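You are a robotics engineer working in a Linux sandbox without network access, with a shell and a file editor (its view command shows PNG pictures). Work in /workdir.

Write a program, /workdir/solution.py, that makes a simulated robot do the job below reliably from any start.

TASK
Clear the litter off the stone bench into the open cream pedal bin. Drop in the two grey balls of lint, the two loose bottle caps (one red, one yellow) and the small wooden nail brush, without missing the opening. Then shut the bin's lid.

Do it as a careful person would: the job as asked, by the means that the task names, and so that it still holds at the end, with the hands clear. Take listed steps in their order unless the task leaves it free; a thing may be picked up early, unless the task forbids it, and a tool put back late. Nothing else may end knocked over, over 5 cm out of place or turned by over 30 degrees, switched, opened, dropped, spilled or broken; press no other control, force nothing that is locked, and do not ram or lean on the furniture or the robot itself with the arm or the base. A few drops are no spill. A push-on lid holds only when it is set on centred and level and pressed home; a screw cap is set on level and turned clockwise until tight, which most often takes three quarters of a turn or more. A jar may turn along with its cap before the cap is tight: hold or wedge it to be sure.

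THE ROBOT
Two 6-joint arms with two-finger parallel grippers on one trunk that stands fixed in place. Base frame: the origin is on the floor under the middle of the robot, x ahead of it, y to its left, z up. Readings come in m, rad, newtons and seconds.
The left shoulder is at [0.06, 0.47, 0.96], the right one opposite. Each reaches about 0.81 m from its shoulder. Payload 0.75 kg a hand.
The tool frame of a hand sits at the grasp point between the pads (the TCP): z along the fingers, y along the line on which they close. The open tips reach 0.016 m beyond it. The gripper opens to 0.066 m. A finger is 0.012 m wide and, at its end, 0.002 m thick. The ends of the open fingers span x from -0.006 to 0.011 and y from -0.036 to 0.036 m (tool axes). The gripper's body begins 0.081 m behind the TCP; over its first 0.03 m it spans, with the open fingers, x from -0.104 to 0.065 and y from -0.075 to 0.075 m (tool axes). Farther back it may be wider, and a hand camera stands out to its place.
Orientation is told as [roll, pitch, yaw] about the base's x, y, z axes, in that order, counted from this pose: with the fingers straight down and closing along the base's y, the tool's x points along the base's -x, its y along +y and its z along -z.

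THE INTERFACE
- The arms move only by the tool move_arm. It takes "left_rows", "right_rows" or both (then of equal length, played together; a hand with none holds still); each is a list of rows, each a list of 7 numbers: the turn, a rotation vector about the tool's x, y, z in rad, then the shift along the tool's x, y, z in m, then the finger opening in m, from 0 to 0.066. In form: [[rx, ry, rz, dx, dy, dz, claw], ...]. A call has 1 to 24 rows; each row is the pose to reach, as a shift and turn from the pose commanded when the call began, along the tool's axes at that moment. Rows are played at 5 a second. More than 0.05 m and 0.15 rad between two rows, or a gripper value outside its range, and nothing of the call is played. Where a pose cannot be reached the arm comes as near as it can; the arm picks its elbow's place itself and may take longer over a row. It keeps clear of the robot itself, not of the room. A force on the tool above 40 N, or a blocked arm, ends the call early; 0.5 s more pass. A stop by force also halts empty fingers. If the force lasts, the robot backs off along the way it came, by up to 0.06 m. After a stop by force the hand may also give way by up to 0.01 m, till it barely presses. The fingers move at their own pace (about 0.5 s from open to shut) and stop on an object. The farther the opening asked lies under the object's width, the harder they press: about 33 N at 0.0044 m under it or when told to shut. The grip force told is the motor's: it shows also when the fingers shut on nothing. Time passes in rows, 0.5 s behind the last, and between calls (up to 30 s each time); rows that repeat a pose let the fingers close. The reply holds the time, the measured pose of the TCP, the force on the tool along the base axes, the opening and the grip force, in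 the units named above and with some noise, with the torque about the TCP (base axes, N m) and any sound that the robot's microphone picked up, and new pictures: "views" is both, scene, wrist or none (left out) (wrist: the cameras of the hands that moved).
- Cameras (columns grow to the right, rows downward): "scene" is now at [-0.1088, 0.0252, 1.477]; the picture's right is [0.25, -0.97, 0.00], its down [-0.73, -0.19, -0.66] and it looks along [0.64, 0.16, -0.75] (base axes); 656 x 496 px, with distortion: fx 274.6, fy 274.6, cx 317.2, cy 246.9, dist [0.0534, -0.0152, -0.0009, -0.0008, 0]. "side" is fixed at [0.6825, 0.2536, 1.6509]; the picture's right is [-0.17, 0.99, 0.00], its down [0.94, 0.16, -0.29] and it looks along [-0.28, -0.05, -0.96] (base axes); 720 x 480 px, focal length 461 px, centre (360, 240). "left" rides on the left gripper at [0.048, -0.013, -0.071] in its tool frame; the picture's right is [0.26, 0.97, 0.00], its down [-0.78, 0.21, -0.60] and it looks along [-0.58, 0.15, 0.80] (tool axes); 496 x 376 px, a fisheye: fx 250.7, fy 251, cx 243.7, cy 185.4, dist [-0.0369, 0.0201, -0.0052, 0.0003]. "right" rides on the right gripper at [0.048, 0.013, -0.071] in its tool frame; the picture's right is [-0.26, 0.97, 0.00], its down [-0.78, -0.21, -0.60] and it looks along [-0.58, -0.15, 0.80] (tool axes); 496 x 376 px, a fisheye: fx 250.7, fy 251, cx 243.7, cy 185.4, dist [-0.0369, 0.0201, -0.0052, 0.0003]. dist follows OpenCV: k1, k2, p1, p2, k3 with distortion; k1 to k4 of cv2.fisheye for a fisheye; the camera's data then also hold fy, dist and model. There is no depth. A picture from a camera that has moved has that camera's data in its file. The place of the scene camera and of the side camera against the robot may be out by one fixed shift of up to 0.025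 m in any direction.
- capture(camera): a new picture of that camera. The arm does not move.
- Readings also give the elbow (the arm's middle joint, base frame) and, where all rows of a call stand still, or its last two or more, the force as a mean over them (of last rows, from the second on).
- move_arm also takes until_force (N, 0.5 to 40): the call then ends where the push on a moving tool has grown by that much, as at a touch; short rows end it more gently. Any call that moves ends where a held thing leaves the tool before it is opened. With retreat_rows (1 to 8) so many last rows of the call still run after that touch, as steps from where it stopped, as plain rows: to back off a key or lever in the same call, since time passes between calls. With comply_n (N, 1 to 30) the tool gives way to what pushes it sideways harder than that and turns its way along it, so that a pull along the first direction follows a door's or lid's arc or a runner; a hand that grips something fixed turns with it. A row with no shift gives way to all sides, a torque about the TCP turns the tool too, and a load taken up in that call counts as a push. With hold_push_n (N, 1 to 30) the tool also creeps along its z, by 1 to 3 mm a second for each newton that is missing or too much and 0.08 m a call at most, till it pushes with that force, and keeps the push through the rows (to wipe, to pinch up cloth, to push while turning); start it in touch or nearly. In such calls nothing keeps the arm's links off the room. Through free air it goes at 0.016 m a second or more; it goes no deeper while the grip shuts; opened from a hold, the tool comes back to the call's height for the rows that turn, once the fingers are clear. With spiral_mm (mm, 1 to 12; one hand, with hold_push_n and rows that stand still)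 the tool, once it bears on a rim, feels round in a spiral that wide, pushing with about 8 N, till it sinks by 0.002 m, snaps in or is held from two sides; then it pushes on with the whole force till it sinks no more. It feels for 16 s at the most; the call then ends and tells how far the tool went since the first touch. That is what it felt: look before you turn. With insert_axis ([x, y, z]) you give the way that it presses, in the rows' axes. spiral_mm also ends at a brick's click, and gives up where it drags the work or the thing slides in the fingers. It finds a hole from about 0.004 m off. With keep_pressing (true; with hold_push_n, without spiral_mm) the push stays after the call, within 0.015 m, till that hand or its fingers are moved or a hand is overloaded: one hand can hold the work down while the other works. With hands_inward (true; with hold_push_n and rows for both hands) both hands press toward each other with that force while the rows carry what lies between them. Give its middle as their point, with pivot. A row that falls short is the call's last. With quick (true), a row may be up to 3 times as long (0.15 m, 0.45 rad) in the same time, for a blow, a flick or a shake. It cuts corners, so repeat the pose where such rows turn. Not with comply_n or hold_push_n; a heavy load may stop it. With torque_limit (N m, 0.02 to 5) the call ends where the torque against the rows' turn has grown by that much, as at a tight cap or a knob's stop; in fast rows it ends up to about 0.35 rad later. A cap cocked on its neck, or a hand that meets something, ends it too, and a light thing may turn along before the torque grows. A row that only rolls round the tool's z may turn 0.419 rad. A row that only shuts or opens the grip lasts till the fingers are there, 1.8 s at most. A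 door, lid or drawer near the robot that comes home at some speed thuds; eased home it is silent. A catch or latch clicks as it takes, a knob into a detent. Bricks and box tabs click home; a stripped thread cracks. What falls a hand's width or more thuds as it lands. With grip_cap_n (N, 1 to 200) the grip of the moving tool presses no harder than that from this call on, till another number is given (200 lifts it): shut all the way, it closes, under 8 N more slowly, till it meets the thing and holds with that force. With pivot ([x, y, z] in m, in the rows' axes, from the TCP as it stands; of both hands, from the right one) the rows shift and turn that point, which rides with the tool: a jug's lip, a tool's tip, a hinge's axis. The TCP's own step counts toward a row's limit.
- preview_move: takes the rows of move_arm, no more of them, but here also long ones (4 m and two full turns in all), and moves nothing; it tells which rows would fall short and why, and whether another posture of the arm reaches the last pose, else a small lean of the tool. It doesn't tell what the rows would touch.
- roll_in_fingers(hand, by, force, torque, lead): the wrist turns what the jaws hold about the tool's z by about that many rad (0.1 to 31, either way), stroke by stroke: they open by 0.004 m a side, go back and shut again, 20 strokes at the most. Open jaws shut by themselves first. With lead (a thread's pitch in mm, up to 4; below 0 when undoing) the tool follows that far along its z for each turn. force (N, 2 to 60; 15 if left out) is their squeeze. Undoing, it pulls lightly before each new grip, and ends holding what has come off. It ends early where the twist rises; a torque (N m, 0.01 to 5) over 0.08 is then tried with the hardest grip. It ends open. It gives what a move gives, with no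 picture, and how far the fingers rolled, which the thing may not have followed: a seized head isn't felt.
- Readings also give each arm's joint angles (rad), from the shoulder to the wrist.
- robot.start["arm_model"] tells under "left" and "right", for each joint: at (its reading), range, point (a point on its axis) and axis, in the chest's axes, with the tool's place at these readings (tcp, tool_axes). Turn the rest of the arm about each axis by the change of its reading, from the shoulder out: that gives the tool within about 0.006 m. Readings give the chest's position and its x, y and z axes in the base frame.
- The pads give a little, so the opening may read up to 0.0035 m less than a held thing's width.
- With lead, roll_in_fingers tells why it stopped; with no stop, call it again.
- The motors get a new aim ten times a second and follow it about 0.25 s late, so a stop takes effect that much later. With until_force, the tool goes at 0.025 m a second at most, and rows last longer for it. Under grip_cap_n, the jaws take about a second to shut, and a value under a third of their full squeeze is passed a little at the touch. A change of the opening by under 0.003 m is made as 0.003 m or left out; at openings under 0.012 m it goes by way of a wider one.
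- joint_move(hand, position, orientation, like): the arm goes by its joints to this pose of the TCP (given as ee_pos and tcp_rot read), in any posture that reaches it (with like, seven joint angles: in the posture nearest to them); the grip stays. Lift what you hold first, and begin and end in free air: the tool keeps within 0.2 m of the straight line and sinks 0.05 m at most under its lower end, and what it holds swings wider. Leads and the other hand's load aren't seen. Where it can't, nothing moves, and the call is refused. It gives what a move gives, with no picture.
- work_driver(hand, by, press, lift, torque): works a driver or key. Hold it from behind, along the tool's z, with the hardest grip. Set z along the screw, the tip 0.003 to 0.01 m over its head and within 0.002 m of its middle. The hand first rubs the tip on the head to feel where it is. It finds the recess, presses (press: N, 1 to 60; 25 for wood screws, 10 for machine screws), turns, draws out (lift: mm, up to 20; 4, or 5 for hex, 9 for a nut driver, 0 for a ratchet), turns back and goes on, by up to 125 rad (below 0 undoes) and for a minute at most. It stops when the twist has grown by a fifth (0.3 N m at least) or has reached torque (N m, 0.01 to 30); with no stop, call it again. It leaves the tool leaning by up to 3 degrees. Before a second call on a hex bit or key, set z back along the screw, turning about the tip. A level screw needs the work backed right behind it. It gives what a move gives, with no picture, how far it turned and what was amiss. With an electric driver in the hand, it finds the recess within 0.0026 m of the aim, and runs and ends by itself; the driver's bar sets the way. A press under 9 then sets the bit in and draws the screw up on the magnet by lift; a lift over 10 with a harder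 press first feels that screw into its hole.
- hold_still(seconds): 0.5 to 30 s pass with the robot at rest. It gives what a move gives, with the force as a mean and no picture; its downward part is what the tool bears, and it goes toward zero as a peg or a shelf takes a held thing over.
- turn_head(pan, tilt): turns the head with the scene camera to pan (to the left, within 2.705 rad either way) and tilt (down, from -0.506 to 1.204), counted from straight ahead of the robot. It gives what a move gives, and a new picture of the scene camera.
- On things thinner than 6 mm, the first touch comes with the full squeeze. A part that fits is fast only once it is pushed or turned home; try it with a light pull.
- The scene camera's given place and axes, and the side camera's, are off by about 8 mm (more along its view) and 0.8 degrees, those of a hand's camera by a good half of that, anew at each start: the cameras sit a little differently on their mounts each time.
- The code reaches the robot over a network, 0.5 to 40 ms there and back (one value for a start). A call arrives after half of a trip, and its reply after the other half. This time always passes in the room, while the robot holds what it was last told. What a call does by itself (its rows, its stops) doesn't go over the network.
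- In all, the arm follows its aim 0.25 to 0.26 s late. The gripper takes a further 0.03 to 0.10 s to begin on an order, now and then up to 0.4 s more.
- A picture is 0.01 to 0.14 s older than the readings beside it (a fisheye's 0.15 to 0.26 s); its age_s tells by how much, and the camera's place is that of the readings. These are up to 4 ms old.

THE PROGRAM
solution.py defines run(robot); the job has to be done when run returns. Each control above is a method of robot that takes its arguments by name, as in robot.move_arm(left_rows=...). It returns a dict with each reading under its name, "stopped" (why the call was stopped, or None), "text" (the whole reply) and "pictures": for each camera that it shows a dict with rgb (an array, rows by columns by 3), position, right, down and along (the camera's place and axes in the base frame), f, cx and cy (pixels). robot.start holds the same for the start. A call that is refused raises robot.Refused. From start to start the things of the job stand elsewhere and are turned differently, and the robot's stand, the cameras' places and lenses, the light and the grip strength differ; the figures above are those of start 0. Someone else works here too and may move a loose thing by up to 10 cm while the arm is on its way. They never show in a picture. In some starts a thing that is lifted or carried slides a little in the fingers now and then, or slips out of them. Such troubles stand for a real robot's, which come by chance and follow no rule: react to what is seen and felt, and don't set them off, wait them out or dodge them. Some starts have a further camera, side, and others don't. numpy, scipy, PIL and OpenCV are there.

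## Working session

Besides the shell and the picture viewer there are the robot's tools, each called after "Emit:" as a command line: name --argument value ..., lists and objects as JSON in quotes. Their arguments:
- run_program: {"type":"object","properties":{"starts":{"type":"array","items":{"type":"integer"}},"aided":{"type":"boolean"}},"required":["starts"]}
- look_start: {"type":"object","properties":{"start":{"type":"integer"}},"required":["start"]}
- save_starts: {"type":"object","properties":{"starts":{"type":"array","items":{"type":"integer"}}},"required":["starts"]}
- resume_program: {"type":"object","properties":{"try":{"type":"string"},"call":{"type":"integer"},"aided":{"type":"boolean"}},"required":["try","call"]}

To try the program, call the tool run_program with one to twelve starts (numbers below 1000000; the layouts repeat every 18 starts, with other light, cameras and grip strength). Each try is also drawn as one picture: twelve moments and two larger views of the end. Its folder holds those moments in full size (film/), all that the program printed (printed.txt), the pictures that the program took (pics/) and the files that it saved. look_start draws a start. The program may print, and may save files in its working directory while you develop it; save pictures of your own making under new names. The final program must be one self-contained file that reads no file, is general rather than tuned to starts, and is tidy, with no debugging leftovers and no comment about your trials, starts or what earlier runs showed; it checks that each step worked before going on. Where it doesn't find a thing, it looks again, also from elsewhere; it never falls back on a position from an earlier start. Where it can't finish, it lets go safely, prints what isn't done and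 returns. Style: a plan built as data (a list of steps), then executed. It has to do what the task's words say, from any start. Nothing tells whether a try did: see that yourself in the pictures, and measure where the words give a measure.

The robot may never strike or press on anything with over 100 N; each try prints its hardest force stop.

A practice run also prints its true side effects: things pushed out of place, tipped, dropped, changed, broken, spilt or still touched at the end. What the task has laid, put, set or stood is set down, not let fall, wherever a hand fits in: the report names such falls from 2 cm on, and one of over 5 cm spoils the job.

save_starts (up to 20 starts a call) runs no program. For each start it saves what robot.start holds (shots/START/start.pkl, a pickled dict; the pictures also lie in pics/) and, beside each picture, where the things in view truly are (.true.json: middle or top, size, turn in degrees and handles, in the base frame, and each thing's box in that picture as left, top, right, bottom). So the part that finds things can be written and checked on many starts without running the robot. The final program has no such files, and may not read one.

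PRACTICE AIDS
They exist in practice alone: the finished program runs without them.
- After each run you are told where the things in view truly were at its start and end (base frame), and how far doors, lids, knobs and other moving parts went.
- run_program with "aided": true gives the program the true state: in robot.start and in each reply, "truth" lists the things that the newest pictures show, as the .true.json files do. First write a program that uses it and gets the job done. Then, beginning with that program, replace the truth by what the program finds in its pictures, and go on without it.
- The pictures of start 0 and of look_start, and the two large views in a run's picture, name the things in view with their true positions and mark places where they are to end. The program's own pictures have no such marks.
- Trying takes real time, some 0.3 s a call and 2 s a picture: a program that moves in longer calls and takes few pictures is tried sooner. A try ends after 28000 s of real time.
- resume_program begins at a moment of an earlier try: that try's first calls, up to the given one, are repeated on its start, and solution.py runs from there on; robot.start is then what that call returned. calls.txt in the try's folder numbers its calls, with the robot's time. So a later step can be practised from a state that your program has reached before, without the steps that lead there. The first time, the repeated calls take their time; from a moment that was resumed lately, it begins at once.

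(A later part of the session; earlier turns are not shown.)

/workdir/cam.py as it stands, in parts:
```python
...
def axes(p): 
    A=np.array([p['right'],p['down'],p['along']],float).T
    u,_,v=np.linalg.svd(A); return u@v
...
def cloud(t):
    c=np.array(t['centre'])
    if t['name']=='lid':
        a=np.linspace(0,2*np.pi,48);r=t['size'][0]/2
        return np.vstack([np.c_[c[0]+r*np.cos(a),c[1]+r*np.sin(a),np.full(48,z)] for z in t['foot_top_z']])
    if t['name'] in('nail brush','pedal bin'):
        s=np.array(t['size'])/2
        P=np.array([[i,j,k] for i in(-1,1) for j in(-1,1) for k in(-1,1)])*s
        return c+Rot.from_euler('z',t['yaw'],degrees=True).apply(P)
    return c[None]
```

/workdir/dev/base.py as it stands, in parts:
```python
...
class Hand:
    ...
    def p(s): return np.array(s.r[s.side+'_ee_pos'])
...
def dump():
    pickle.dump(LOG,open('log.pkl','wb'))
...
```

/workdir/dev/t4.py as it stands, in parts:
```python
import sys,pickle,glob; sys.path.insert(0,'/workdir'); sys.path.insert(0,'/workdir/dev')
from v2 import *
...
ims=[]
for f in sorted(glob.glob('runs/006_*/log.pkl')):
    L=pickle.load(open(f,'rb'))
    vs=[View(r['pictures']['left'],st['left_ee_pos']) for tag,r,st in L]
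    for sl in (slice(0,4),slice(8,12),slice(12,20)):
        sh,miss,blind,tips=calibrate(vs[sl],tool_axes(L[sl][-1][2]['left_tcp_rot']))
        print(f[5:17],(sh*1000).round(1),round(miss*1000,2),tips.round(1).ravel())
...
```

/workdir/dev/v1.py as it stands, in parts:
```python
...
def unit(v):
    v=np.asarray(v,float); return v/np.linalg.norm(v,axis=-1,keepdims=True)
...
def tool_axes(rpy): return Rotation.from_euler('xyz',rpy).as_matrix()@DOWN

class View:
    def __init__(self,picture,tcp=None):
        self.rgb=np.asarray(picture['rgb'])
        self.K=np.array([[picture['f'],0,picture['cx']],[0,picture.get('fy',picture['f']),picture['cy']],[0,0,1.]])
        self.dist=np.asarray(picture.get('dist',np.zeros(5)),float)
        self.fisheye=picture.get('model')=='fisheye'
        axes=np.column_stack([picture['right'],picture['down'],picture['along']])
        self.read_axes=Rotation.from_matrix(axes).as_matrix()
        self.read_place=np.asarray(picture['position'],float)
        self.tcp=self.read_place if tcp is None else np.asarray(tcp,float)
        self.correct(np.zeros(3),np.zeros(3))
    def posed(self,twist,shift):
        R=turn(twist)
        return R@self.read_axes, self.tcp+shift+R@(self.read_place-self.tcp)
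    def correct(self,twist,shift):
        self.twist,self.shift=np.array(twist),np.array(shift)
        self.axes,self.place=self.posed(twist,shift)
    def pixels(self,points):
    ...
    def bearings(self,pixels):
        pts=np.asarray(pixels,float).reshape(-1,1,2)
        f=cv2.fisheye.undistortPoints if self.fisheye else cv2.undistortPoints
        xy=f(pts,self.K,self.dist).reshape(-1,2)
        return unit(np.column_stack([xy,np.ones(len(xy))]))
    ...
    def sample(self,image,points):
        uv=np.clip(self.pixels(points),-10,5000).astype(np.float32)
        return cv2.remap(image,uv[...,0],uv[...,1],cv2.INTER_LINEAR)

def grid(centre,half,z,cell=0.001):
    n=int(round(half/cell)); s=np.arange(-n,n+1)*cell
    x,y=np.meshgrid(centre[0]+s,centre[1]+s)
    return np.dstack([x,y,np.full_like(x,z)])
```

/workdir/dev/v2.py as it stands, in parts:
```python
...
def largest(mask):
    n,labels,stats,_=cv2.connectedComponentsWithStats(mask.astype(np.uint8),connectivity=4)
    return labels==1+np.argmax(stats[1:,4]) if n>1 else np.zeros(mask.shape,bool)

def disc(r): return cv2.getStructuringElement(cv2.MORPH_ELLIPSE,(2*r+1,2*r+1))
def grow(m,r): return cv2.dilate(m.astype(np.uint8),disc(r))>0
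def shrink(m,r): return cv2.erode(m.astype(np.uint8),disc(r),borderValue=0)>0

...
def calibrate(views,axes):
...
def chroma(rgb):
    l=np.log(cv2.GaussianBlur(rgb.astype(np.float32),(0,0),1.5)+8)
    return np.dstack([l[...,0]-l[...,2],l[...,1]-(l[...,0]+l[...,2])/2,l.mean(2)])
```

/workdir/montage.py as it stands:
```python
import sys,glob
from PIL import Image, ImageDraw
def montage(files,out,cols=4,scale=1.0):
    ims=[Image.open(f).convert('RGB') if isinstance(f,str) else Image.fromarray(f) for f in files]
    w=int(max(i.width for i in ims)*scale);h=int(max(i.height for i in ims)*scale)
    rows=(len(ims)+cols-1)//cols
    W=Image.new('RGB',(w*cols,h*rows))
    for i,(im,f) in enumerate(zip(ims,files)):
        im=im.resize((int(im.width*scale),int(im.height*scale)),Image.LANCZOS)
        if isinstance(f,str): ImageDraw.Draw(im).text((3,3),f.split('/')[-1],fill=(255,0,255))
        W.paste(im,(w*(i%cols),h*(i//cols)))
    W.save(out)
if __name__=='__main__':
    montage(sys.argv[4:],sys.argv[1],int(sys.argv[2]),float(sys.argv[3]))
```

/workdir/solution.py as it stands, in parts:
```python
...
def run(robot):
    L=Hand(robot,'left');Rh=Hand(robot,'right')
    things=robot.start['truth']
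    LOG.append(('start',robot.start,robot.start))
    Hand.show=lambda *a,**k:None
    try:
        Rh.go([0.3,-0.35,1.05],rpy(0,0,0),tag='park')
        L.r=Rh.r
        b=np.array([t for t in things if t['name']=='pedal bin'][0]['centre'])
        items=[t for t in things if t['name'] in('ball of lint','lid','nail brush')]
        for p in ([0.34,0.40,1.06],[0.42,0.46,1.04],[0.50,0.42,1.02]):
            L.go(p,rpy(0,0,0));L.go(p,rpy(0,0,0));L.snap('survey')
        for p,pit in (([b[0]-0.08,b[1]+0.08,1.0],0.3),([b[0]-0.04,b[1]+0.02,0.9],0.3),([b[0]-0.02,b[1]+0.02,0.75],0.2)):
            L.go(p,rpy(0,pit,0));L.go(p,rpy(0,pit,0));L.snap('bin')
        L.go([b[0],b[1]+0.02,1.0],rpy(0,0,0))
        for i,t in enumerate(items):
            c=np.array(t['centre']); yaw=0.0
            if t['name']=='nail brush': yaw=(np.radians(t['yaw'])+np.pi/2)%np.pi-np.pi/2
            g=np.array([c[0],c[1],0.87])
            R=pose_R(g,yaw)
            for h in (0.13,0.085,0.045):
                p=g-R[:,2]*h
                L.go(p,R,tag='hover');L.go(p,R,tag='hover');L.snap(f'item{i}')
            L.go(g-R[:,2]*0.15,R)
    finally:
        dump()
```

View /tmp/m.png

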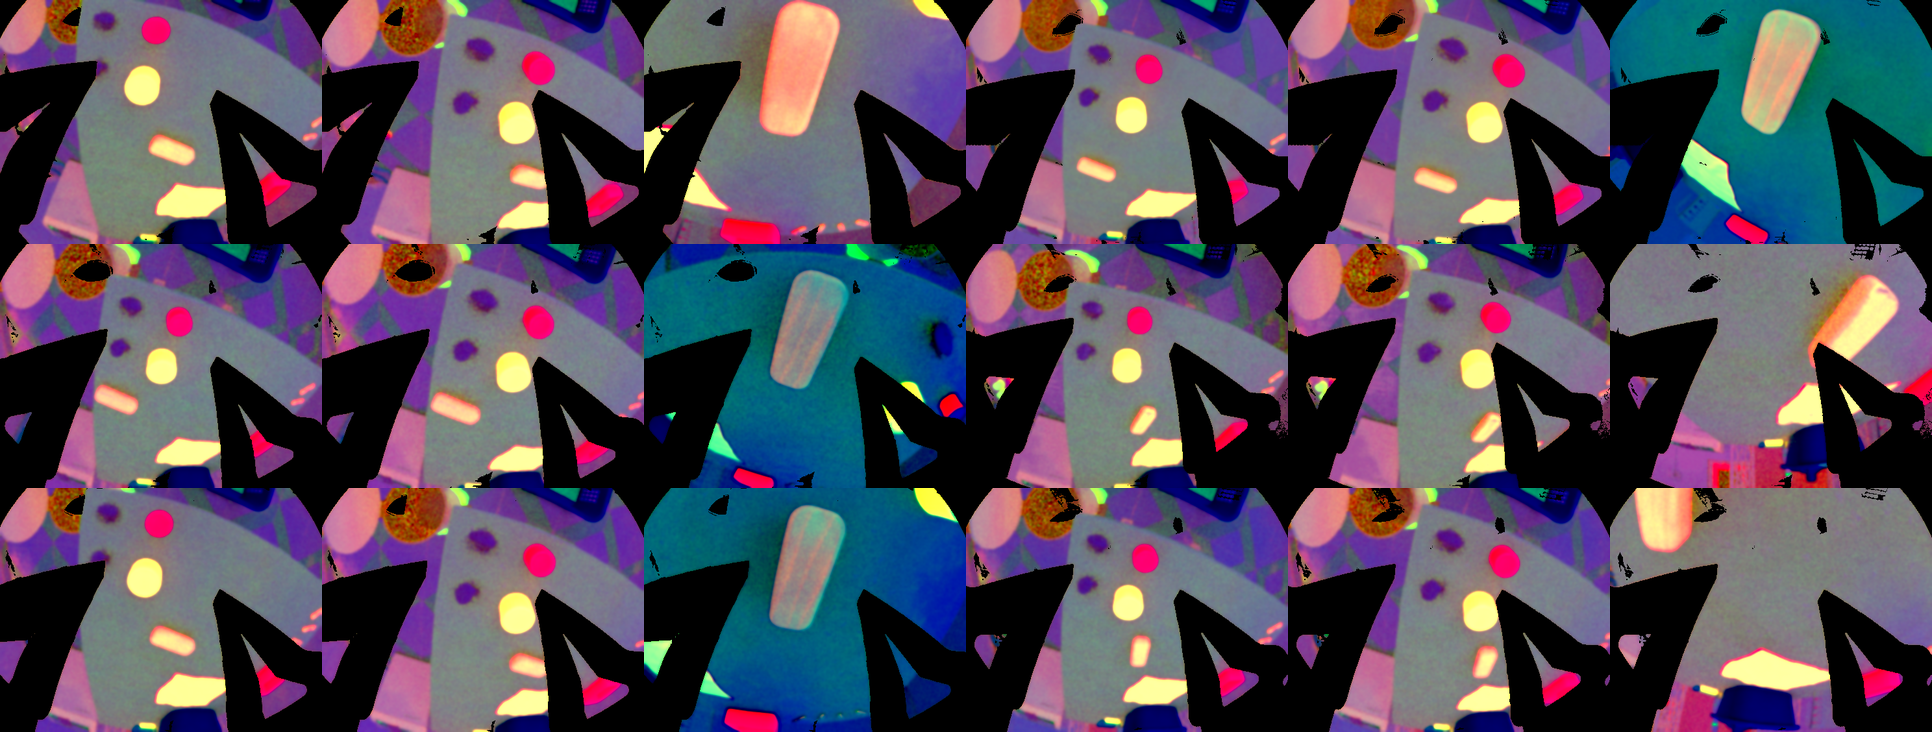

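```bash
cd /workdir; cat > dev/v3.py <<'E'
from v2 import *
def mode_colour(tint,mask):
    s=tint[mask][::7]
    if len(s)<50: return np.zeros(3)
    h,ea,eb=np.histogram2d(s[:,0],s[:,1],bins=(60,60),range=((-0.6,0.6),(-0.15,0.15)))
    i,j=np.unravel_index(np.argmax(ndimage.gaussian_filter(h,1.5)),h.shape)
    near=(abs(s[:,0]-ea[i]-0.01)<0.06)&(abs(s[:,1]-eb[j]-0.0025)<0.02)
    return np.median(s[near],0)

def prepare(view,blind):
    view.seen=~grow(blind,3)
    view.seen[:2]=view.seen[-2:]=False; view.seen[:,:2]=view.seen[:,-2:]=False
    tint=chroma(view.rgb)
    view.tint=tint-mode_colour(tint,view.seen)
    t=view.tint
    stone=view.seen&(abs(t[...,0])<0.2)&(abs(t[...,1])<0.025)&(t[...,2]>-0.6)
    view.stone=largest(cv2.morphologyEx(stone.astype(np.uint8),cv2.MORPH_OPEN,disc(3)))
    view.stone=cv2.morphologyEx(view.stone.astype(np.uint8),cv2.MORPH_CLOSE,disc(2))>0

def grain(view,points):
    grey=view.sample(np.log(view.rgb.astype(np.float32).mean(2)+8),points)
    valid=view.sample(shrink(view.stone,3).astype(np.float32),points)>0.99
    valid&=np.linalg.norm(points-view.place,axis=-1)<2.2*(view.place[2]-points[...,2])
    w=valid.astype(np.float32)
    blur=lambda s: cv2.GaussianBlur(grey*w,(0,0),s)/np.maximum(cv2.GaussianBlur(w,(0,0),s),1e-3)
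    return (blur(1.0)-blur(5))*w,valid

def match(a,b,z,reach):
    mid=(a.place+b.place)/2
    ahead=unit(a.axes[:,2]+b.axes[:,2])
    points=grid(mid+0.08*ahead,0.18,z)
    (ga,va),(gb,vb)=grain(a,points),grain(b,points)
    h=16
    usable=cv2.blur((va&vb).astype(np.float32),(2*h+1,2*h+1))>0.85
    found=[]
    for i in range(h+reach,len(ga)-h-reach,14):
        for j in range(h+reach,len(ga)-h-reach,14):
            if not usable[i,j]: continue
            score=cv2.matchTemplate(gb[i-h-reach:i+h+reach+1,j-h-reach:j+h+reach+1],ga[i-h:i+h+1,j-h:j+h+1],cv2.TM_CCOEFF_NORMED)
            _,best,_,(u,v)=cv2.minMaxLoc(score)
            if best<0.5 or min(u,v)==0 or max(u,v)==2*reach: continue
            peak=lambda s:(s[0]-s[2])/(2*(s[0]-2*s[1]+s[2])-1e-9)
            found.append([*points[i,j],u-reach+peak(score[v,u-1:u+2]),v-reach+peak(score[v-1:v+2,u]),best])
    if len(found)<6: return np.zeros((0,3)),np.zeros((0,3))
    found=np.array(found)
    pa=found[:,:3]; pb=pa+np.c_[found[:,3:5]*0.001,np.zeros(len(pa))]
    keep=cv2.estimateAffine2D((pa[:,:2]*1000).astype(np.float32),(pb[:,:2]*1000).astype(np.float32),ransacReprojThreshold=2.5)[1].ravel()>0
    return unit((pa[keep]-a.place)@a.axes),unit((pb[keep]-b.place)@b.axes)

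def hit(axes,place,bearings,z):
    rays=bearings@axes.T
    return place[:2]+rays[:,:2]*((z-place[2])/rays[:,2])[:,None]
E
cat > dev/t5.py <<'E'
import sys,pickle,glob,time; sys.path.insert(0,'/workdir'); sys.path.insert(0,'/workdir/dev')
from v3 import *
np.set_printoptions(suppress=True,linewidth=160)
def load(f):
    L=pickle.load(open(f,'rb'))
    L=[x for x in L if 'left' in x[1]['pictures']]
    vs=[View(r['pictures']['left'],st['left_ee_pos']) for tag,r,st in L]
    sh,miss,blind,tips=calibrate(vs[:4],tool_axes(L[3][2]['left_tcp_rot']))
    for v,(tag,r,st) in zip(vs,L):
        v.tag=tag;v.Rt=tool_axes(st['left_tcp_rot']);v.truth=r['truth']
        v.read_place=v.read_place+v.Rt@sh; v.correct(np.zeros(3),np.zeros(3)); prepare(v,blind)
    return vs,sh
def solve(vs,pairs,z0,anchors=None,sz=0.05):
    n=len(vs)
    def un(x): return x[:3],x[3],x[4:].reshape(n,6)
    def res(x):
        w,z,own=un(x)
        P=[v.posed(w+o[:3],o[3:]) for v,o in zip(vs,own)]
        r=[w/0.08,[(z-z0)/sz],own[:,:3].ravel()/0.015,own[:,3:].ravel()/0.002]
        for i,j,(a,b) in pairs:
            d=(hit(*P[i],a,z)-hit(*P[j],b,z)).ravel()/0.0006
            r.append(np.sign(d)*np.sqrt(2*np.log1p(d*d/2)))
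        return np.concatenate(r)
    x=np.r_[np.zeros(3),z0,np.array([np.r_[v.twist,v.shift] for v in vs]).ravel()]
    s=optimize.least_squares(res,x,x_scale=np.r_[[0.01]*3,0.002,np.tile([0.01]*3+[0.002]*3,n)],max_nfev=30)
    w,z,own=un(s.x)
    for v,o in zip(vs,own): v.correct(w+o[:3],o[3:])
    return z,np.sqrt(np.mean(s.fun[4+6*n:]**2))
if __name__=='__main__':
  for f in sorted(glob.glob('runs/006_*/log.pkl')):
    vs,sh=load(f); print(f,(sh*1000).round(1))
    vs=[v for v in vs if v.tag!='bin'][1:]
    z=0.85;t=time.time()
    idx=[(0,1),(1,2),(0,2)]+[(i,i+1) for i in range(3,len(vs)-1) if i%3!=2]+[(i,i+2) for i in range(3,len(vs),3)]+[(1,3),(2,6),(1,9),(2,12),(2,15),(3,6),(6,12),(9,12),(3,9),(12,15),(5,8),(11,14)]
    for reach in (22,6):
        pairs=[(i,j,match(vs[i],vs[j],z,reach)) for i,j in idx]
        z,rms=solve(vs,pairs,z)
    print([len(p[2][0]) for p in pairs],'z',round(z,4),'rms',round(rms,2),round(time.time()-t,1))
    for v in vs[:3]+vs[3::6]+vs[5::3]: print('  ',v.tag,v.tcp,np.degrees(v.twist).round(1),(v.shift*1000).round(1))
    pickle.dump([(v.twist,v.shift) for v in vs]+[z],open(f.replace('log','ba'),'wb'))
E
python3 dev/t5.py
```

```text
runs/006_start11/log.pkl [-14.8   4.5   8.6]
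[57, 139, 57, 55, 47, 129, 120, 97, 76, 147, 117, 158, 129, 43, 118, 75, 119, 121, 67, 130, 125, 162, 63, 72, 111, 96, 47, 69, 47, 24] z 0.8502 rms 0.44 7.8
   survey [0.3388 0.399  1.0602] [-0.8  1.6 -0.9] [ 3.2  0.6 -1.5]
   survey [0.4218 0.4607 1.0405] [-1.2  0.9 -0.5] [-1.5 -0.8 -0.7]
   survey [0.5008 0.4198 1.0192] [-0.9  1.3 -0.5] [-0.3  1.6 -1.7]
   item0 [0.3979 0.3712 1.0004] [-1.   1.2 -0.4] [2.2 0.2 0.9]
   item2 [0.3987 0.4504 1.0034] [-1.2  1.1 -0.4] [ 1.  -0.9  0.1]
   item4 [0.612  0.536  1.0044] [-1.   1.6 -1.8] [-7.2 -4.1  1.8]
   item0 [0.3975 0.3706 0.9131] [-0.5  1.3 -0. ] [ 1.7  1.1 -0.6]
   item1 [0.4795 0.3672 0.9125] [-0.7  1.3  0.1] [0.5 2.6 1.2]
   item2 [0.4004 0.45   0.913 ] [-0.8  1.3 -0.3] [ 0.6 -0.7  0.2]
   item3 [0.491  0.4506 0.913 ] [-1.2  1.2 -0.1] [0.3 0.  0. ]
   item4 [0.6121 0.5352 0.9138] [-0.9  1.9 -0.7] [-1.6 -2.2  0.7]
runs/006_start14/log.pkl [-10.4  -2.2   6.7]
[0, 72, 0, 48, 42, 110, 100, 86, 60, 152, 123, 131, 95, 41, 98, 56, 120, 86, 39, 108, 71, 97, 87, 71, 95, 104, 42, 100, 41, 17] z 0.85 rms 0.3 5.2
   survey [0.3404 0.3999 1.06  ] [-0.7 -0.9  1.5] [-0.  0.  0.]
   survey [0.4222 0.4605 1.0399] [-0.7 -0.9  1.5] [-0.2 -0.2 -1.4]
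   survey [0.5015 0.421  1.0198] [-0.7 -0.7  1.2] [ 0.5  0.7 -2.9]
   item0 [0.4472 0.4232 1.0014] [-1.2 -0.9  1.6] [ 2.2 -2.  -1.1]
   item2 [0.4493 0.5    1.0029] [-0.9 -0.8  1.6] [ 0.9 -0.7 -1.5]
   item4 [0.6618 0.4674 0.9902] [-0.9 -0.9  1.4] [-1.  -0.9  5.9]
   item0 [0.4472 0.421  0.9108] [-0.5 -0.8  1.8] [ 1.1 -0.1 -1. ]
   item1 [0.5303 0.4171 0.9136] [-0.6 -0.8  1.7] [ 0.3  0.8 -1.6]
   item2 [0.4502 0.4986 0.9131] [-0.5 -0.8  1.8] [1.3 0.5 0.2]
   item3 [0.5395 0.499  0.914 ] [-0.7 -0.8  1.5] [-0.5  0.6 -0.2]
   item4 [0.7033 0.4676 0.9096] [-1.1 -0.8  1.4] [-2.7 -1.  -0.6]
runs/006_start22/log.pkl [-0.8 -2.   7.1]
[0, 57, 0, 45, 38, 74, 70, 83, 58, 136, 113, 111, 91, 31, 61, 55, 106, 83, 43, 76, 66, 87, 64, 46, 79, 100, 40, 112, 30, 19] z 0.8522 rms 0.52 4.9
   survey [0.3381 0.3991 1.0604] [-0.5  0.3  3. ] [0. 0. 0.]
   survey [0.4205 0.4602 1.0398] [-0.7  0.7  2.9] [ 1.  -0.2 -1.6]
   survey [0.5019 0.4192 1.0183] [-0.4  0.3  3. ] [ 1.7  2.1 -2.3]
   item0 [0.4483 0.4231 1.0033] [-1.   0.8  3. ] [ 2.9  0.1 -1.3]
   item2 [0.449  0.5003 1.0016] [-0.5  0.7  3. ] [ 2.2 -1.3 -1. ]
   item4 [0.6356 0.4338 1.0028] [-0.6  0.1  2.9] [-4.5 -0.1 -1. ]
   item0 [0.4479 0.4211 0.9112] [-0.1  0.3  2.8] [2.4 0.7 0. ]
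   item1 [0.5291 0.4169 0.9127] [-0.5  0.6  3. ] [0.5 1.1 0.2]
   item2 [0.4504 0.4996 0.9135] [-0.4  0.8  3. ] [ 1.4 -0.9  0.6]
   item3 [0.5405 0.4996 0.9147] [-0.5  0.6  2.9] [-1.3 -0.8 -0.4]
   item4 [0.6498 0.4325 0.9138] [-0.8  0.1  2.8] [-4.  -0.3 -0.2]
runs/006_start34/log.pkl [-3.1  0.7 -4.4]
[17, 53, 15, 50, 43, 110, 103, 77, 57, 130, 117, 67, 79, 41, 100, 59, 104, 38, 41, 103, 57, 86, 54, 61, 94, 89, 37, 40, 48, 30] z 0.8505 rms 0.46 5.2
   survey [0.3406 0.4011 1.0592] [ 1.6  3.9 -1.6] [ 3.1  1.6 -1.1]
   survey [0.4203 0.4614 1.0405] [ 0.8  3.6 -1.6] [-0.6  0.5  0.5]
   survey [0.504  0.4171 1.0197] [ 1.1  3.7 -1.7] [ 0.6  1.6 -0.8]
   item0 [0.4475 0.4217 1.0035] [ 1.   3.7 -1.8] [ 1.2  1.7 -0.1]
   item2 [0.4485 0.5023 1.0014] [ 0.4  3.7 -1.9] [ 0.8 -3.9 -0.1]
   item4 [0.6458 0.57   0.993 ] [ 0.8  3.7 -1.6] [-1.7 -2.7 -0.1]
   item0 [0.4467 0.4206 0.9128] [ 1.2  3.5 -2. ] [1.8 2.3 0.7]
   item1 [0.5288 0.4169 0.9135] [ 1.1  3.4 -1.8] [0.1 2.2 1.5]
   item2 [0.4505 0.5006 0.9142] [ 0.3  3.8 -1.9] [ 0.7 -1.2  0.7]
   item3 [0.54   0.4982 0.9138] [ 0.5  3.7 -1.8] [-0.6 -1.2  0.4]
   item4 [0.6805 0.5737 0.9115] [ 0.6  4.4 -1.9] [-2.4 -2.3 -6.4]
runs/006_start47/log.pkl [-8.3  0.2  7.7]
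[69, 130, 65, 47, 42, 116, 108, 85, 63, 145, 117, 159, 124, 40, 108, 61, 116, 112, 62, 125, 116, 157, 104, 68, 108, 104, 45, 99, 50, 17] z 0.8509 rms 0.43 6.6
   survey [0.3406 0.4009 1.0603] [-0.9  1.3 -0.4] [ 1.8  0.1 -1.7]
   survey [0.4229 0.4609 1.0403] [-1.3  1.  -0.2] [-2.5 -0.6 -0.3]
   survey [0.5011 0.4198 1.02  ] [-1.2  1.1 -0.5] [-0.6  0.8 -1.1]
   item0 [0.3987 0.372  1.0032] [-0.9  1.2 -0.2] [ 1.1  0.5 -1.3]
   item2 [0.3994 0.45   1.0029] [-1.3  0.9  0. ] [ 1.6 -1.3  0. ]
   item4 [0.6129 0.5363 1.0075] [-0.6  0.7 -1.4] [-6.  -3.2  1.3]
   item0 [0.3977 0.3702 0.9128] [-0.5  1.2  0.4] [1.4 1.3 0.4]
   item1 [0.4786 0.3677 0.9128] [-0.8  1.2  0.1] [0.2 1.7 0.5]
   item2 [0.3993 0.4497 0.9122] [-1.2  1.   0.2] [1.9 0.2 1.5]
   item3 [0.4891 0.4494 0.9123] [-1.2  1.   0.1] [-0.1  0.1  0.8]
   item4 [0.6128 0.5342 0.9154] [-0.8  1.3 -0.4] [-0.1 -2.3  0.1]
runs/006_start5/log.pkl [-4.2 -0.8  2.3]
[0, 58, 0, 39, 42, 107, 98, 77, 52, 119, 102, 157, 82, 37, 94, 56, 89, 86, 37, 98, 65, 76, 25, 57, 90, 79, 40, 60, 37, 16] z 0.8505 rms 0.46 5.1
   survey [0.3398 0.4012 1.0609] [-0.9 -1.2  1.5] [ 0. -0. -0.]
   survey [0.421  0.4619 1.0405] [-0.9 -1.2  1.4] [ 1.7  0.5 -0.2]
   survey [0.5025 0.4197 1.0209] [-0.8 -0.9  1.4] [ 0.1  1.4 -2.6]
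   item0 [0.447  0.4222 1.0021] [-0.8 -0.9  1.6] [ 1.7  0.  -1.7]
   item2 [0.4478 0.4997 1.0023] [-0.8 -1.1  1.5] [ 2.3  0.1 -1.5]
   item4 [0.6369 0.5637 0.9974] [-1.2 -1.5  1.2] [-3.6 -1.5  2.8]
   item0 [0.4453 0.4202 0.9105] [-0.7 -1.1  1.6] [1.1 0.8 0.4]
   item1 [0.5298 0.4169 0.9116] [-0.8 -1.   1.6] [-0.2  0.3 -0.6]
   item2 [0.4494 0.4995 0.9133] [-0.5 -1.1  1.5] [ 1.6  0.7 -0.7]
   item3 [0.5393 0.4996 0.9121] [-0.7 -1.1  1.5] [ 0.3 -1.1  0.2]
   item4 [0.6558 0.5676 0.9079] [-1.  -1.1  1.5] [-4.2 -1.4 -0.9]
```

```bash
cd /workdir; cat > dev/t6.py <<'E'
import sys,pickle,glob,time; sys.path.insert(0,'/workdir'); sys.path.insert(0,'/workdir/dev')
from t5 import *
from montage import montage
ims=[]
for f in sorted(glob.glob('runs/006_*/log.pkl')):
    vs,sh=load(f); ba=pickle.load(open(f.replace('log','ba'),'rb'))
    ims+=[v.rgb for v in vs if v.tag=='bin']
    T=vs[0].truth
    use=[v for v in vs if v.tag!='bin'][1:]
    B=[];O={}
    for v,(tw,s) in zip(use,ba[:-1]):
        v.correct(tw,s); c=chroma(v.rgb)
        y=np.array([t['centre'] for t in T if t['name']=='lid' and t['size'][0]>0.04][0])
        def at(p):
            u=v.pixels(np.array(p)).round().astype(int)
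            if 3<u[0]<490 and 3<u[1]<370 and v.seen[u[1],u[0]]: return np.median(c[u[1]-3:u[1]+4,u[0]-3:u[0]+4].reshape(-1,3),0)
        b=np.median(c[v.stone],0); B.append(b)
        for t in v.truth:
            if t['name'] in('lid','nail brush','ball of lint'):
                k=at(np.array(t['centre'])+[0,0,0.007])
                if k is not None: O.setdefault(t['name']+str(t.get('size',[''])[0]),[]).append(k-b)
    B=np.array(B);print(f,'bench first',B[0].round(3),'med',np.median(B,0).round(3),'range',B[1:].min(0).round(3),B[1:].max(0).round(3))
    print('   ',{k:np.median(v,0).round(2).tolist() for k,v in O.items()})
montage(ims,'/tmp/m.png',6,0.65)
E
python3 dev/t6.py
```

```text
runs/006_start11/log.pkl bench first [0.026 0.042 5.087] med [0.023 0.042 5.086] range [0.021 0.039 5.004] [0.027 0.044 5.18 ]
    {'ball of lint': [-0.05999999865889549, -0.07000000029802322, 0.07999999821186066], 'lid0.036': [1.0499999523162842, -0.5299999713897705, -0.27000001072883606], 'lid0.05': [0.8100000023841858, 0.3499999940395355, 0.1899999976158142], 'nail brush0.095': [0.46000000834465027, 0.07999999821186066, 0.23000000417232513]}
runs/006_start14/log.pkl bench first [-0.005 -0.016  5.258] med [0.03  0.022 5.071] range [0.028 0.022 4.972] [0.034 0.023 5.151]
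    {'ball of lint': [-0.05999999865889549, -0.07000000029802322, 0.05999999865889549], 'lid0.036': [1.0199999809265137, -0.5199999809265137, -0.33000001311302185], 'lid0.05': [0.7400000095367432, 0.3100000023841858, 0.17000000178813934], 'nail brush0.095': [0.44999998807907104, 0.07000000029802322, 0.1899999976158142]}
runs/006_start22/log.pkl bench first [-0.026 -0.002  5.068] med [0.006 0.046 4.991] range [0.003 0.045 4.896] [0.008 0.047 5.085]
    {'ball of lint': [-0.05999999865889549, -0.07000000029802322, 0.10000000149011612], 'lid0.036': [1.090000033378601, -0.550000011920929, -0.28999999165534973], 'lid0.05': [1.0099999904632568, 0.3700000047683716, 0.14000000059604645], 'nail brush0.095': [0.5400000214576721, 0.05000000074505806, 0.20999999344348907]}
runs/006_start34/log.pkl bench first [-0.065  0.032  5.289] med [-0.068  0.031  5.268] range [-0.071  0.03   5.117] [-0.065  0.033  5.32 ]
    {'ball of lint': [-0.05000000074505806, -0.07000000029802322, 0.09000000357627869], 'lid0.036': [1.0499999523162842, -0.5199999809265137, -0.36000001430511475], 'lid0.05': [0.699999988079071, 0.2800000011920929, 0.10000000149011612], 'nail brush0.095': [0.3799999952316284, 0.07999999821186066, 0.18000000715255737]}
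runs/006_start47/log.pkl bench first [0.075 0.07  5.081] med [0.073 0.07  5.027] range [0.071 0.068 4.923] [0.077 0.071 5.091]
    {'ball of lint': [-0.05999999865889549, -0.07000000029802322, 0.09000000357627869], 'lid0.036': [1.100000023841858, -0.5600000023841858, -0.33000001311302185], 'lid0.05': [0.8799999952316284, 0.33000001311302185, 0.18000000715255737], 'nail brush0.095': [0.5299999713897705, 0.07999999821186066, 0.2199999988079071]}
runs/006_start5/log.pkl bench first [ 0.067 -0.     5.168] med [0.121 0.049 4.926] range [0.119 0.048 4.81 ] [0.125 0.051 4.984]
    {'ball of lint': [-0.07000000029802322, -0.07000000029802322, 0.10000000149011612], 'lid0.036': [1.1100000143051147, -0.5600000023841858, -0.3499999940395355], 'lid0.05': [0.8700000047683716, 0.3700000047683716, 0.1899999976158142], 'nail brush0.095': [0.5, 0.07999999821186066, 0.23999999463558197]}
```

View /tmp/m.png

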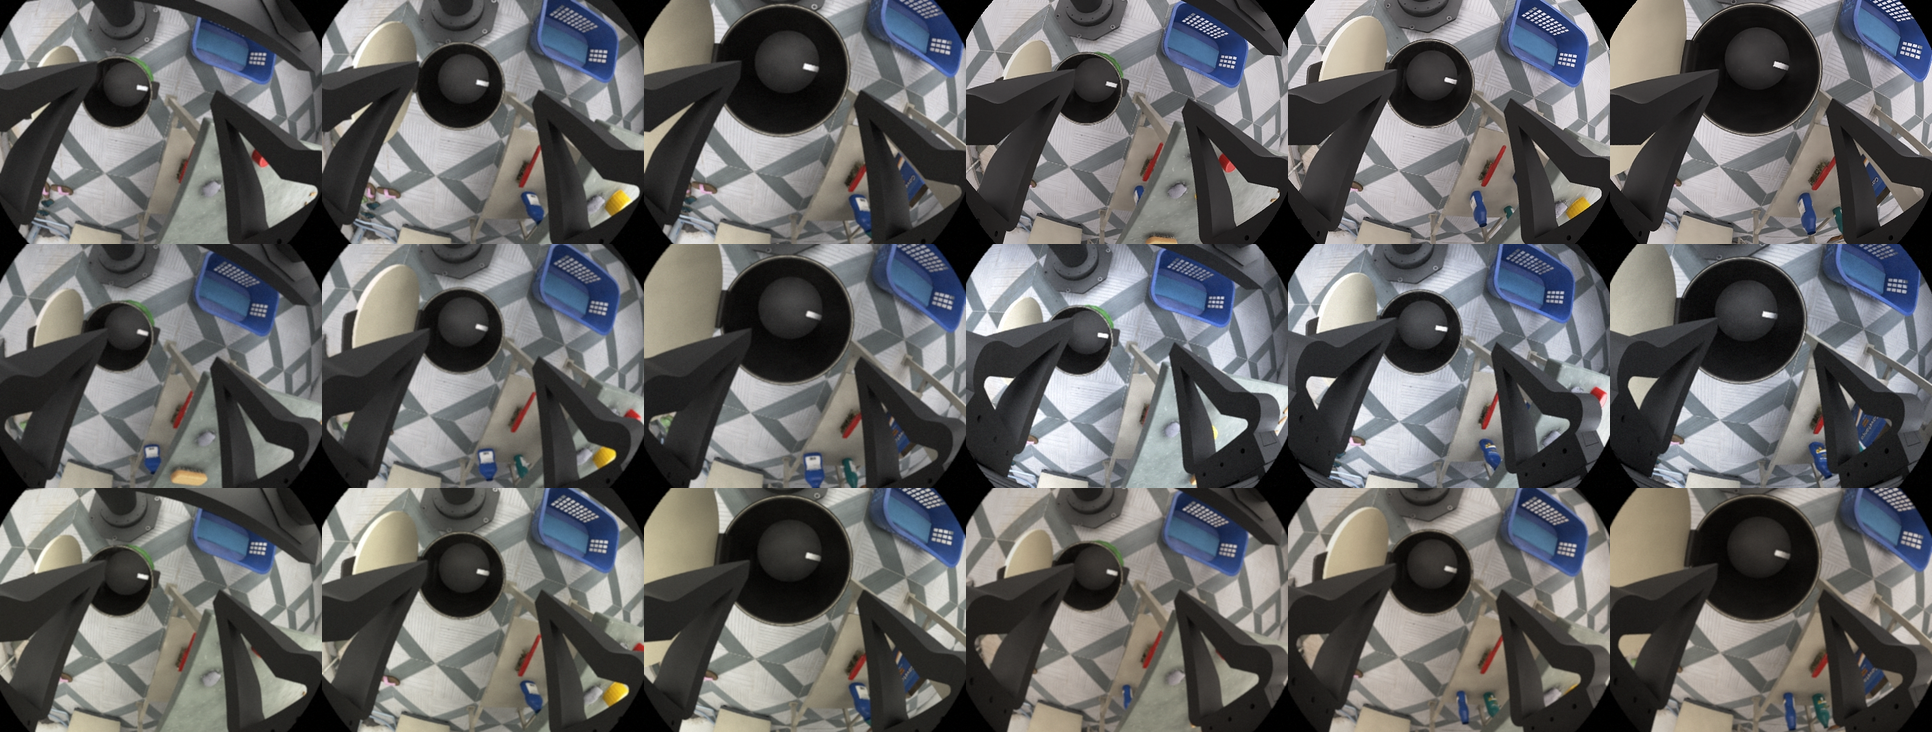

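```bash
cd /workdir; cat > dev/sol.py <<'E'
"""Clear the litter off the stone bench into the pedal bin, then shut the bin's lid.

The left hand does the work and finds everything with its own camera. The camera's
mount is measured against the fingertips; the bench's level and the hand's true lean
are measured from the way the stone's grain shifts between pictures.
Lengths are in m and angles in rad, in the base frame unless said otherwise.
"""
from collections import namedtuple

import cv2
import numpy as np
from scipy import ndimage, optimize
from scipy.spatial.transform import Rotation

# ---------------------------------------------------------------------- the job

# length, width: the usual footprint; layer: the heights between which the colour shows;
# squeeze: the grip force in N; held: the least opening that tells of a thing in the fingers.
Kind = namedtuple("Kind", "name colour length width layer squeeze held")
LINT = Kind("ball of lint", "grey", 0.034, 0.028, (0.008, 0.011), 12, 0.0012)
RED_CAP = Kind("red cap", "red", 0.036, 0.036, (0.0, 0.028), 25, 0.015)
YELLOW_CAP = Kind("yellow cap", "yellow", 0.050, 0.050, (0.0, 0.036), 25, 0.015)
BRUSH = Kind("nail brush", "wood", 0.095, 0.036, (0.016, 0.032), 30, 0.012)
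KINDS = (LINT, RED_CAP, YELLOW_CAP, BRUSH)

PLAN = [
    ("park_right_hand",),
    ("survey_bench",),
    ("locate_bin",),
    ("throw_away", LINT),
    ("throw_away", LINT),
    ("throw_away", RED_CAP),
    ("throw_away", YELLOW_CAP),
    ("throw_away", BRUSH),
    ("check_bench",),
    ("shut_lid",),
    ("withdraw",),
]

# -------------------------------------------------------------------- the robot

UP = np.array([0.0, 0.0, 1.0])
FINGERS_DOWN = np.diag([-1.0, 1.0, -1.0])
OPEN = 0.066
TIP_CORNERS = np.array([[0.006, -0.033, 0.016], [0.006, 0.033, 0.016]])  # tool frame
PARKING = np.array([0.30, -0.35, 1.05])
# Search patterns over the left arm's reach: TCP place and yaw.
LOOKOUTS = [((0.36, 0.42, 1.06), 0.0), ((0.43, 0.49, 1.05), 0.0), ((0.51, 0.43, 1.03), 0.0),
            ((0.53, 0.56, 1.03), 0.0)]
SPARE_LOOKOUTS = [((0.40, 0.60, 1.06), 0.5), ((0.38, 0.70, 1.06), 0.0), ((0.60, 0.48, 1.02), 0.0),
                  ((0.36, 0.32, 1.06), 0.0)]
BIN_LOOKOUTS = [((0.38, 0.25, 1.03), 0.0), ((0.48, 0.20, 1.03), 0.0), ((0.34, 0.08, 1.03), 0.0)]
STANDOFFS = (0.12, 0.08, 0.045)  # the stops on the way down to a grasp
CARRY_HEIGHT = 0.09              # of the TCP over the bench
RELEASE_HEIGHT = 0.09            # of the TCP over the bin's rim
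BIN_RADIUS = 0.125               # the usual size; the true one is measured


class Trouble(Exception):
    """A step cannot be finished."""


# --------------------------------------------------------------------- geometry

def turn(vector):
    return Rotation.from_rotvec(vector).as_matrix()


def unit(v):
    return v / np.linalg.norm(v, axis=-1, keepdims=True)


def heading(angle):
    return np.array([np.cos(angle), np.sin(angle), 0.0])


def at_height(place, z):
    return np.array([place[0], place[1], z])


def apart(a, b):
    """The level distance between two places."""
    return float(np.hypot(a[0] - b[0], a[1] - b[1]))


def half_turn_near(angle, near):
    """The angle, give or take half turns, that lies nearest to another."""
    return near + (angle - near + np.pi / 2) % np.pi - np.pi / 2


def tool_axes(roll, pitch, yaw):
    return Rotation.from_euler("xyz", [roll, pitch, yaw]).as_matrix() @ FINGERS_DOWN


def tip_depth(axes, opening):
    """How far the lowest corner of the fingertips lies below the TCP."""
    return -0.016 * axes[2, 2] + 0.006 * abs(axes[2, 0]) + (opening / 2 + 0.002) * abs(axes[2, 1])


def grid(centre, half, z, cell=0.001):
    """A square of points on a level plane; columns run along x and rows along y."""
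    steps = np.arange(-round(half / cell), round(half / cell) + 1) * cell
    x, y = np.meshgrid(centre[0] + steps, centre[1] + steps)
    return np.dstack([x, y, np.full_like(x, z)])


def cut_level(axes, place, bearings, z):
    """Where a camera's lines of sight meet the plane at height z, as x and y."""
    rays = bearings @ axes.T
    return place[:2] + rays[:, :2] * ((z - place[2]) / np.minimum(rays[:, 2], -1e-3))[:, None]


# --------------------------------------------------------------------- pictures

def disc(radius):
    return cv2.getStructuringElement(cv2.MORPH_ELLIPSE, (2 * radius + 1, 2 * radius + 1))


def grow(mask, radius):
    return cv2.dilate(mask.astype(np.uint8), disc(radius)) > 0


def shrink(mask, radius):
    return cv2.erode(mask.astype(np.uint8), disc(radius), borderValue=0) > 0


def despeckle(mask, radius):
    return grow(shrink(mask, radius), radius)


def largest(mask):
    count, labels, stats, _ = cv2.connectedComponentsWithStats(mask.astype(np.uint8), connectivity=4)
    return labels == 1 + np.argmax(stats[1:, 4]) if count > 1 else np.zeros(mask.shape, bool)


def outlines(mask):
    found = cv2.findContours(mask.astype(np.uint8), cv2.RETR_EXTERNAL, cv2.CHAIN_APPROX_NONE)[0]
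    return [outline[:, 0] for outline in found]


def log_colour(rgb):
    """Per pixel: warmth (red over blue), greenness and lightness, as logarithms."""
    r, g, b = np.moveaxis(np.log(cv2.GaussianBlur(rgb.astype(np.float32), (0, 0), 1.3) + 8), -1, 0)
    return np.dstack([r - b, g - (r + b) / 2, (r + g + b) / 3])


class View:
    """A picture from the hand's fisheye, whose pose can be corrected about the TCP."""

    def __init__(self, picture, tcp, tool):
        self.rgb = np.asarray(picture["rgb"])
        self.colour = log_colour(self.rgb)
        self.lens = np.array([[picture["f"], 0, picture["cx"]],
                              [0, picture["fy"], picture["cy"]], [0, 0, 1]], float)
        self.dist = np.asarray(picture["dist"], float)
        given = np.column_stack([picture["right"], picture["down"], picture["along"]])
        self.read_axes = Rotation.from_matrix(given).as_matrix()
        self.lever = np.asarray(picture["position"], float) - tcp
        self.tcp, self.tool = tcp, tool
        self.clear = self.stone = None
        self.correct(np.zeros(3), np.zeros(3))

    def posed(self, twist, shift):
        rotation = turn(twist)
        return rotation @ self.read_axes, self.tcp + shift + rotation @ self.lever

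    def correct(self, twist, shift):
        self.twist, self.shift = twist, shift
        self.axes, self.place = self.posed(twist, shift)

    def pixels(self, points):
        x, y, z = np.moveaxis((points - self.place) @ self.axes, -1, 0)
        radius = np.maximum(np.hypot(x, y), 1e-9)
        angle = np.minimum(np.arctan2(radius, z), 1.5)
        scale = angle * np.polyval([*self.dist[::-1], 1.0], angle ** 2) / radius
        return np.stack([x * scale, y * scale], -1) * np.diag(self.lens)[:2] + self.lens[:2, 2]

    def tool_pixels(self, points):
        """The pixels of points given in the tool frame."""
        return self.pixels(self.tcp + self.shift + points @ (turn(self.twist) @ self.tool).T)

    def bearings(self, pixels):
        pixels = np.asarray(pixels, float).reshape(-1, 1, 2)
        xy = cv2.fisheye.undistortPoints(pixels, self.lens, self.dist)[:, 0]
        return unit(np.column_stack([xy, np.ones(len(xy))]))

    def on_level(self, pixels, z):
        return cut_level(self.axes, self.place, self.bearings(pixels), z)

    def sample(self, image, points):
        """An image of this view, read off at a grid of points in the room."""
        uv = self.pixels(points).astype(np.float32)
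        return cv2.remap(image.astype(np.float32), uv[..., 0], uv[..., 1], cv2.INTER_LINEAR)

    def steep(self, points, slant):
        """Which points lie no farther off than so many times the camera's height over them."""
        offset = points - self.place
        return np.linalg.norm(offset, axis=-1) < -slant * offset[..., 2]

    def dark(self):
        lightness = self.colour[..., 2]
        return lightness < np.percentile(lightness[self.clear], 85) - 1.15


# ----------------------------------------------- the camera against the fingers

def sharp_corner(mask, outward, zoom):
    """The corner of a shape that points outward, from the two edges that meet in it."""
    outline = max(outlines(mask), key=len).astype(float)
    apex = np.argmax(outline @ outward)
    normals, offsets = [], []
    for way in (1, -1):
        edge = outline[(apex + way * np.arange(3 * zoom, 13 * zoom)) % len(outline)]
        normals.append(np.linalg.svd(edge - edge.mean(0))[2][1])
        offsets.append(normals[-1] @ edge.mean(0))
    crossing = np.linalg.lstsq(np.array(normals), offsets, rcond=None)[0]
    return crossing if np.linalg.norm(crossing - outline[apex]) < 4 * zoom else outline[apex]


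def measure_mount(views):
    """The camera's offset from its given place (tool frame) and the pixels that the open
    fingers leave clear, or None. The fingers are what stays dark in all the views."""
    view, zoom = views[-1], 4
    lightest = np.max([v.rgb.max(2) for v in views], 0).astype(np.float32)
    tips, levels = [], []
    for expected, outward in zip(view.tool_pixels(TIP_CORNERS), ([1, -0.6], [-0.4, -1])):
        u, v = np.round(expected).astype(int) - 55
        patch = cv2.resize(lightest[v:v + 120, u:u + 110], None, fx=zoom, fy=zoom,
                           interpolation=cv2.INTER_CUBIC)
        patch = cv2.GaussianBlur(patch, (0, 0), 2)
        levels.append(np.percentile(patch, [3, 60]).mean())
        finger = largest(patch < levels[-1])
        tips.append((sharp_corner(finger, outward, zoom) + 0.5) / zoom - 0.5 + (u, v))
    rays = view.bearings(tips) @ view.read_axes.T @ view.tool
    ranges = np.linalg.lstsq(np.column_stack([-rays[0], rays[1]]),
                             TIP_CORNERS[1] - TIP_CORNERS[0], rcond=None)[0]
    places = TIP_CORNERS - rays * ranges[:, None]
    offset = places.mean(0) - view.lever @ view.tool
    if np.linalg.norm(places[0] - places[1]) > 0.003 or np.linalg.norm(offset) > 0.035:
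        return None
    window = largest(despeckle(lightest > 0.9 * np.mean(levels), 2))
    return offset, shrink(ndimage.binary_fill_holes(window), 3)


# -------------------------------------------------------------------- the bench

def stone_colour(views, clear):
    """The commonest colour around the gaudy things, which lie on the bench, or None."""
    samples = []
    for view in views:
        gaudy = despeckle(clear & (view.colour[..., 0] > 0.55) & (view.colour[..., 2] > 4.2), 3)
        samples.append(view.colour[clear & grow(gaudy, 26) & ~grow(gaudy, 8)])
    samples = np.concatenate(samples)
    if len(samples) < 1500:
        return None
    counts, warmth, green = np.histogram2d(samples[:, 0], samples[:, 1], 60, ((-0.6, 0.6), (-0.15, 0.15)))
    i, j = np.unravel_index(np.argmax(ndimage.gaussian_filter(counts, 1.5)), counts.shape)
    near = (abs(samples[:, 0] - warmth[i:i + 2].mean()) < 0.06) & (abs(samples[:, 1] - green[j:j + 2].mean()) < 0.02)
    return np.median(samples[near], 0) if near.any() else None


def stone_mask(view):
    warmth, green, lightness = np.moveaxis(view.colour, -1, 0)
    alike = view.clear & (abs(warmth) < 0.2) & (abs(green) < 0.022) & (lightness > -0.6)
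    return shrink(grow(largest(despeckle(alike, 3)), 2), 2)


def bench_area(view, points):
    """Which points of a level grid lie within the bench's outline, as far as it is seen."""
    stone = (view.sample(view.stone, points) > 0.5) & view.steep(points, 3.2)
    area = np.zeros(stone.shape, np.uint8)
    if stone.any():
        cv2.fillConvexPoly(area, cv2.convexHull(np.concatenate(outlines(stone))), 1)
    return area > 0


def grain(view, points):
    """The stone's fine pattern on a level grid, and where it is to be had."""
    valid = (view.sample(shrink(view.stone, 3), points) > 0.99) & view.steep(points, 2.2)
    weight = valid.astype(np.float32)
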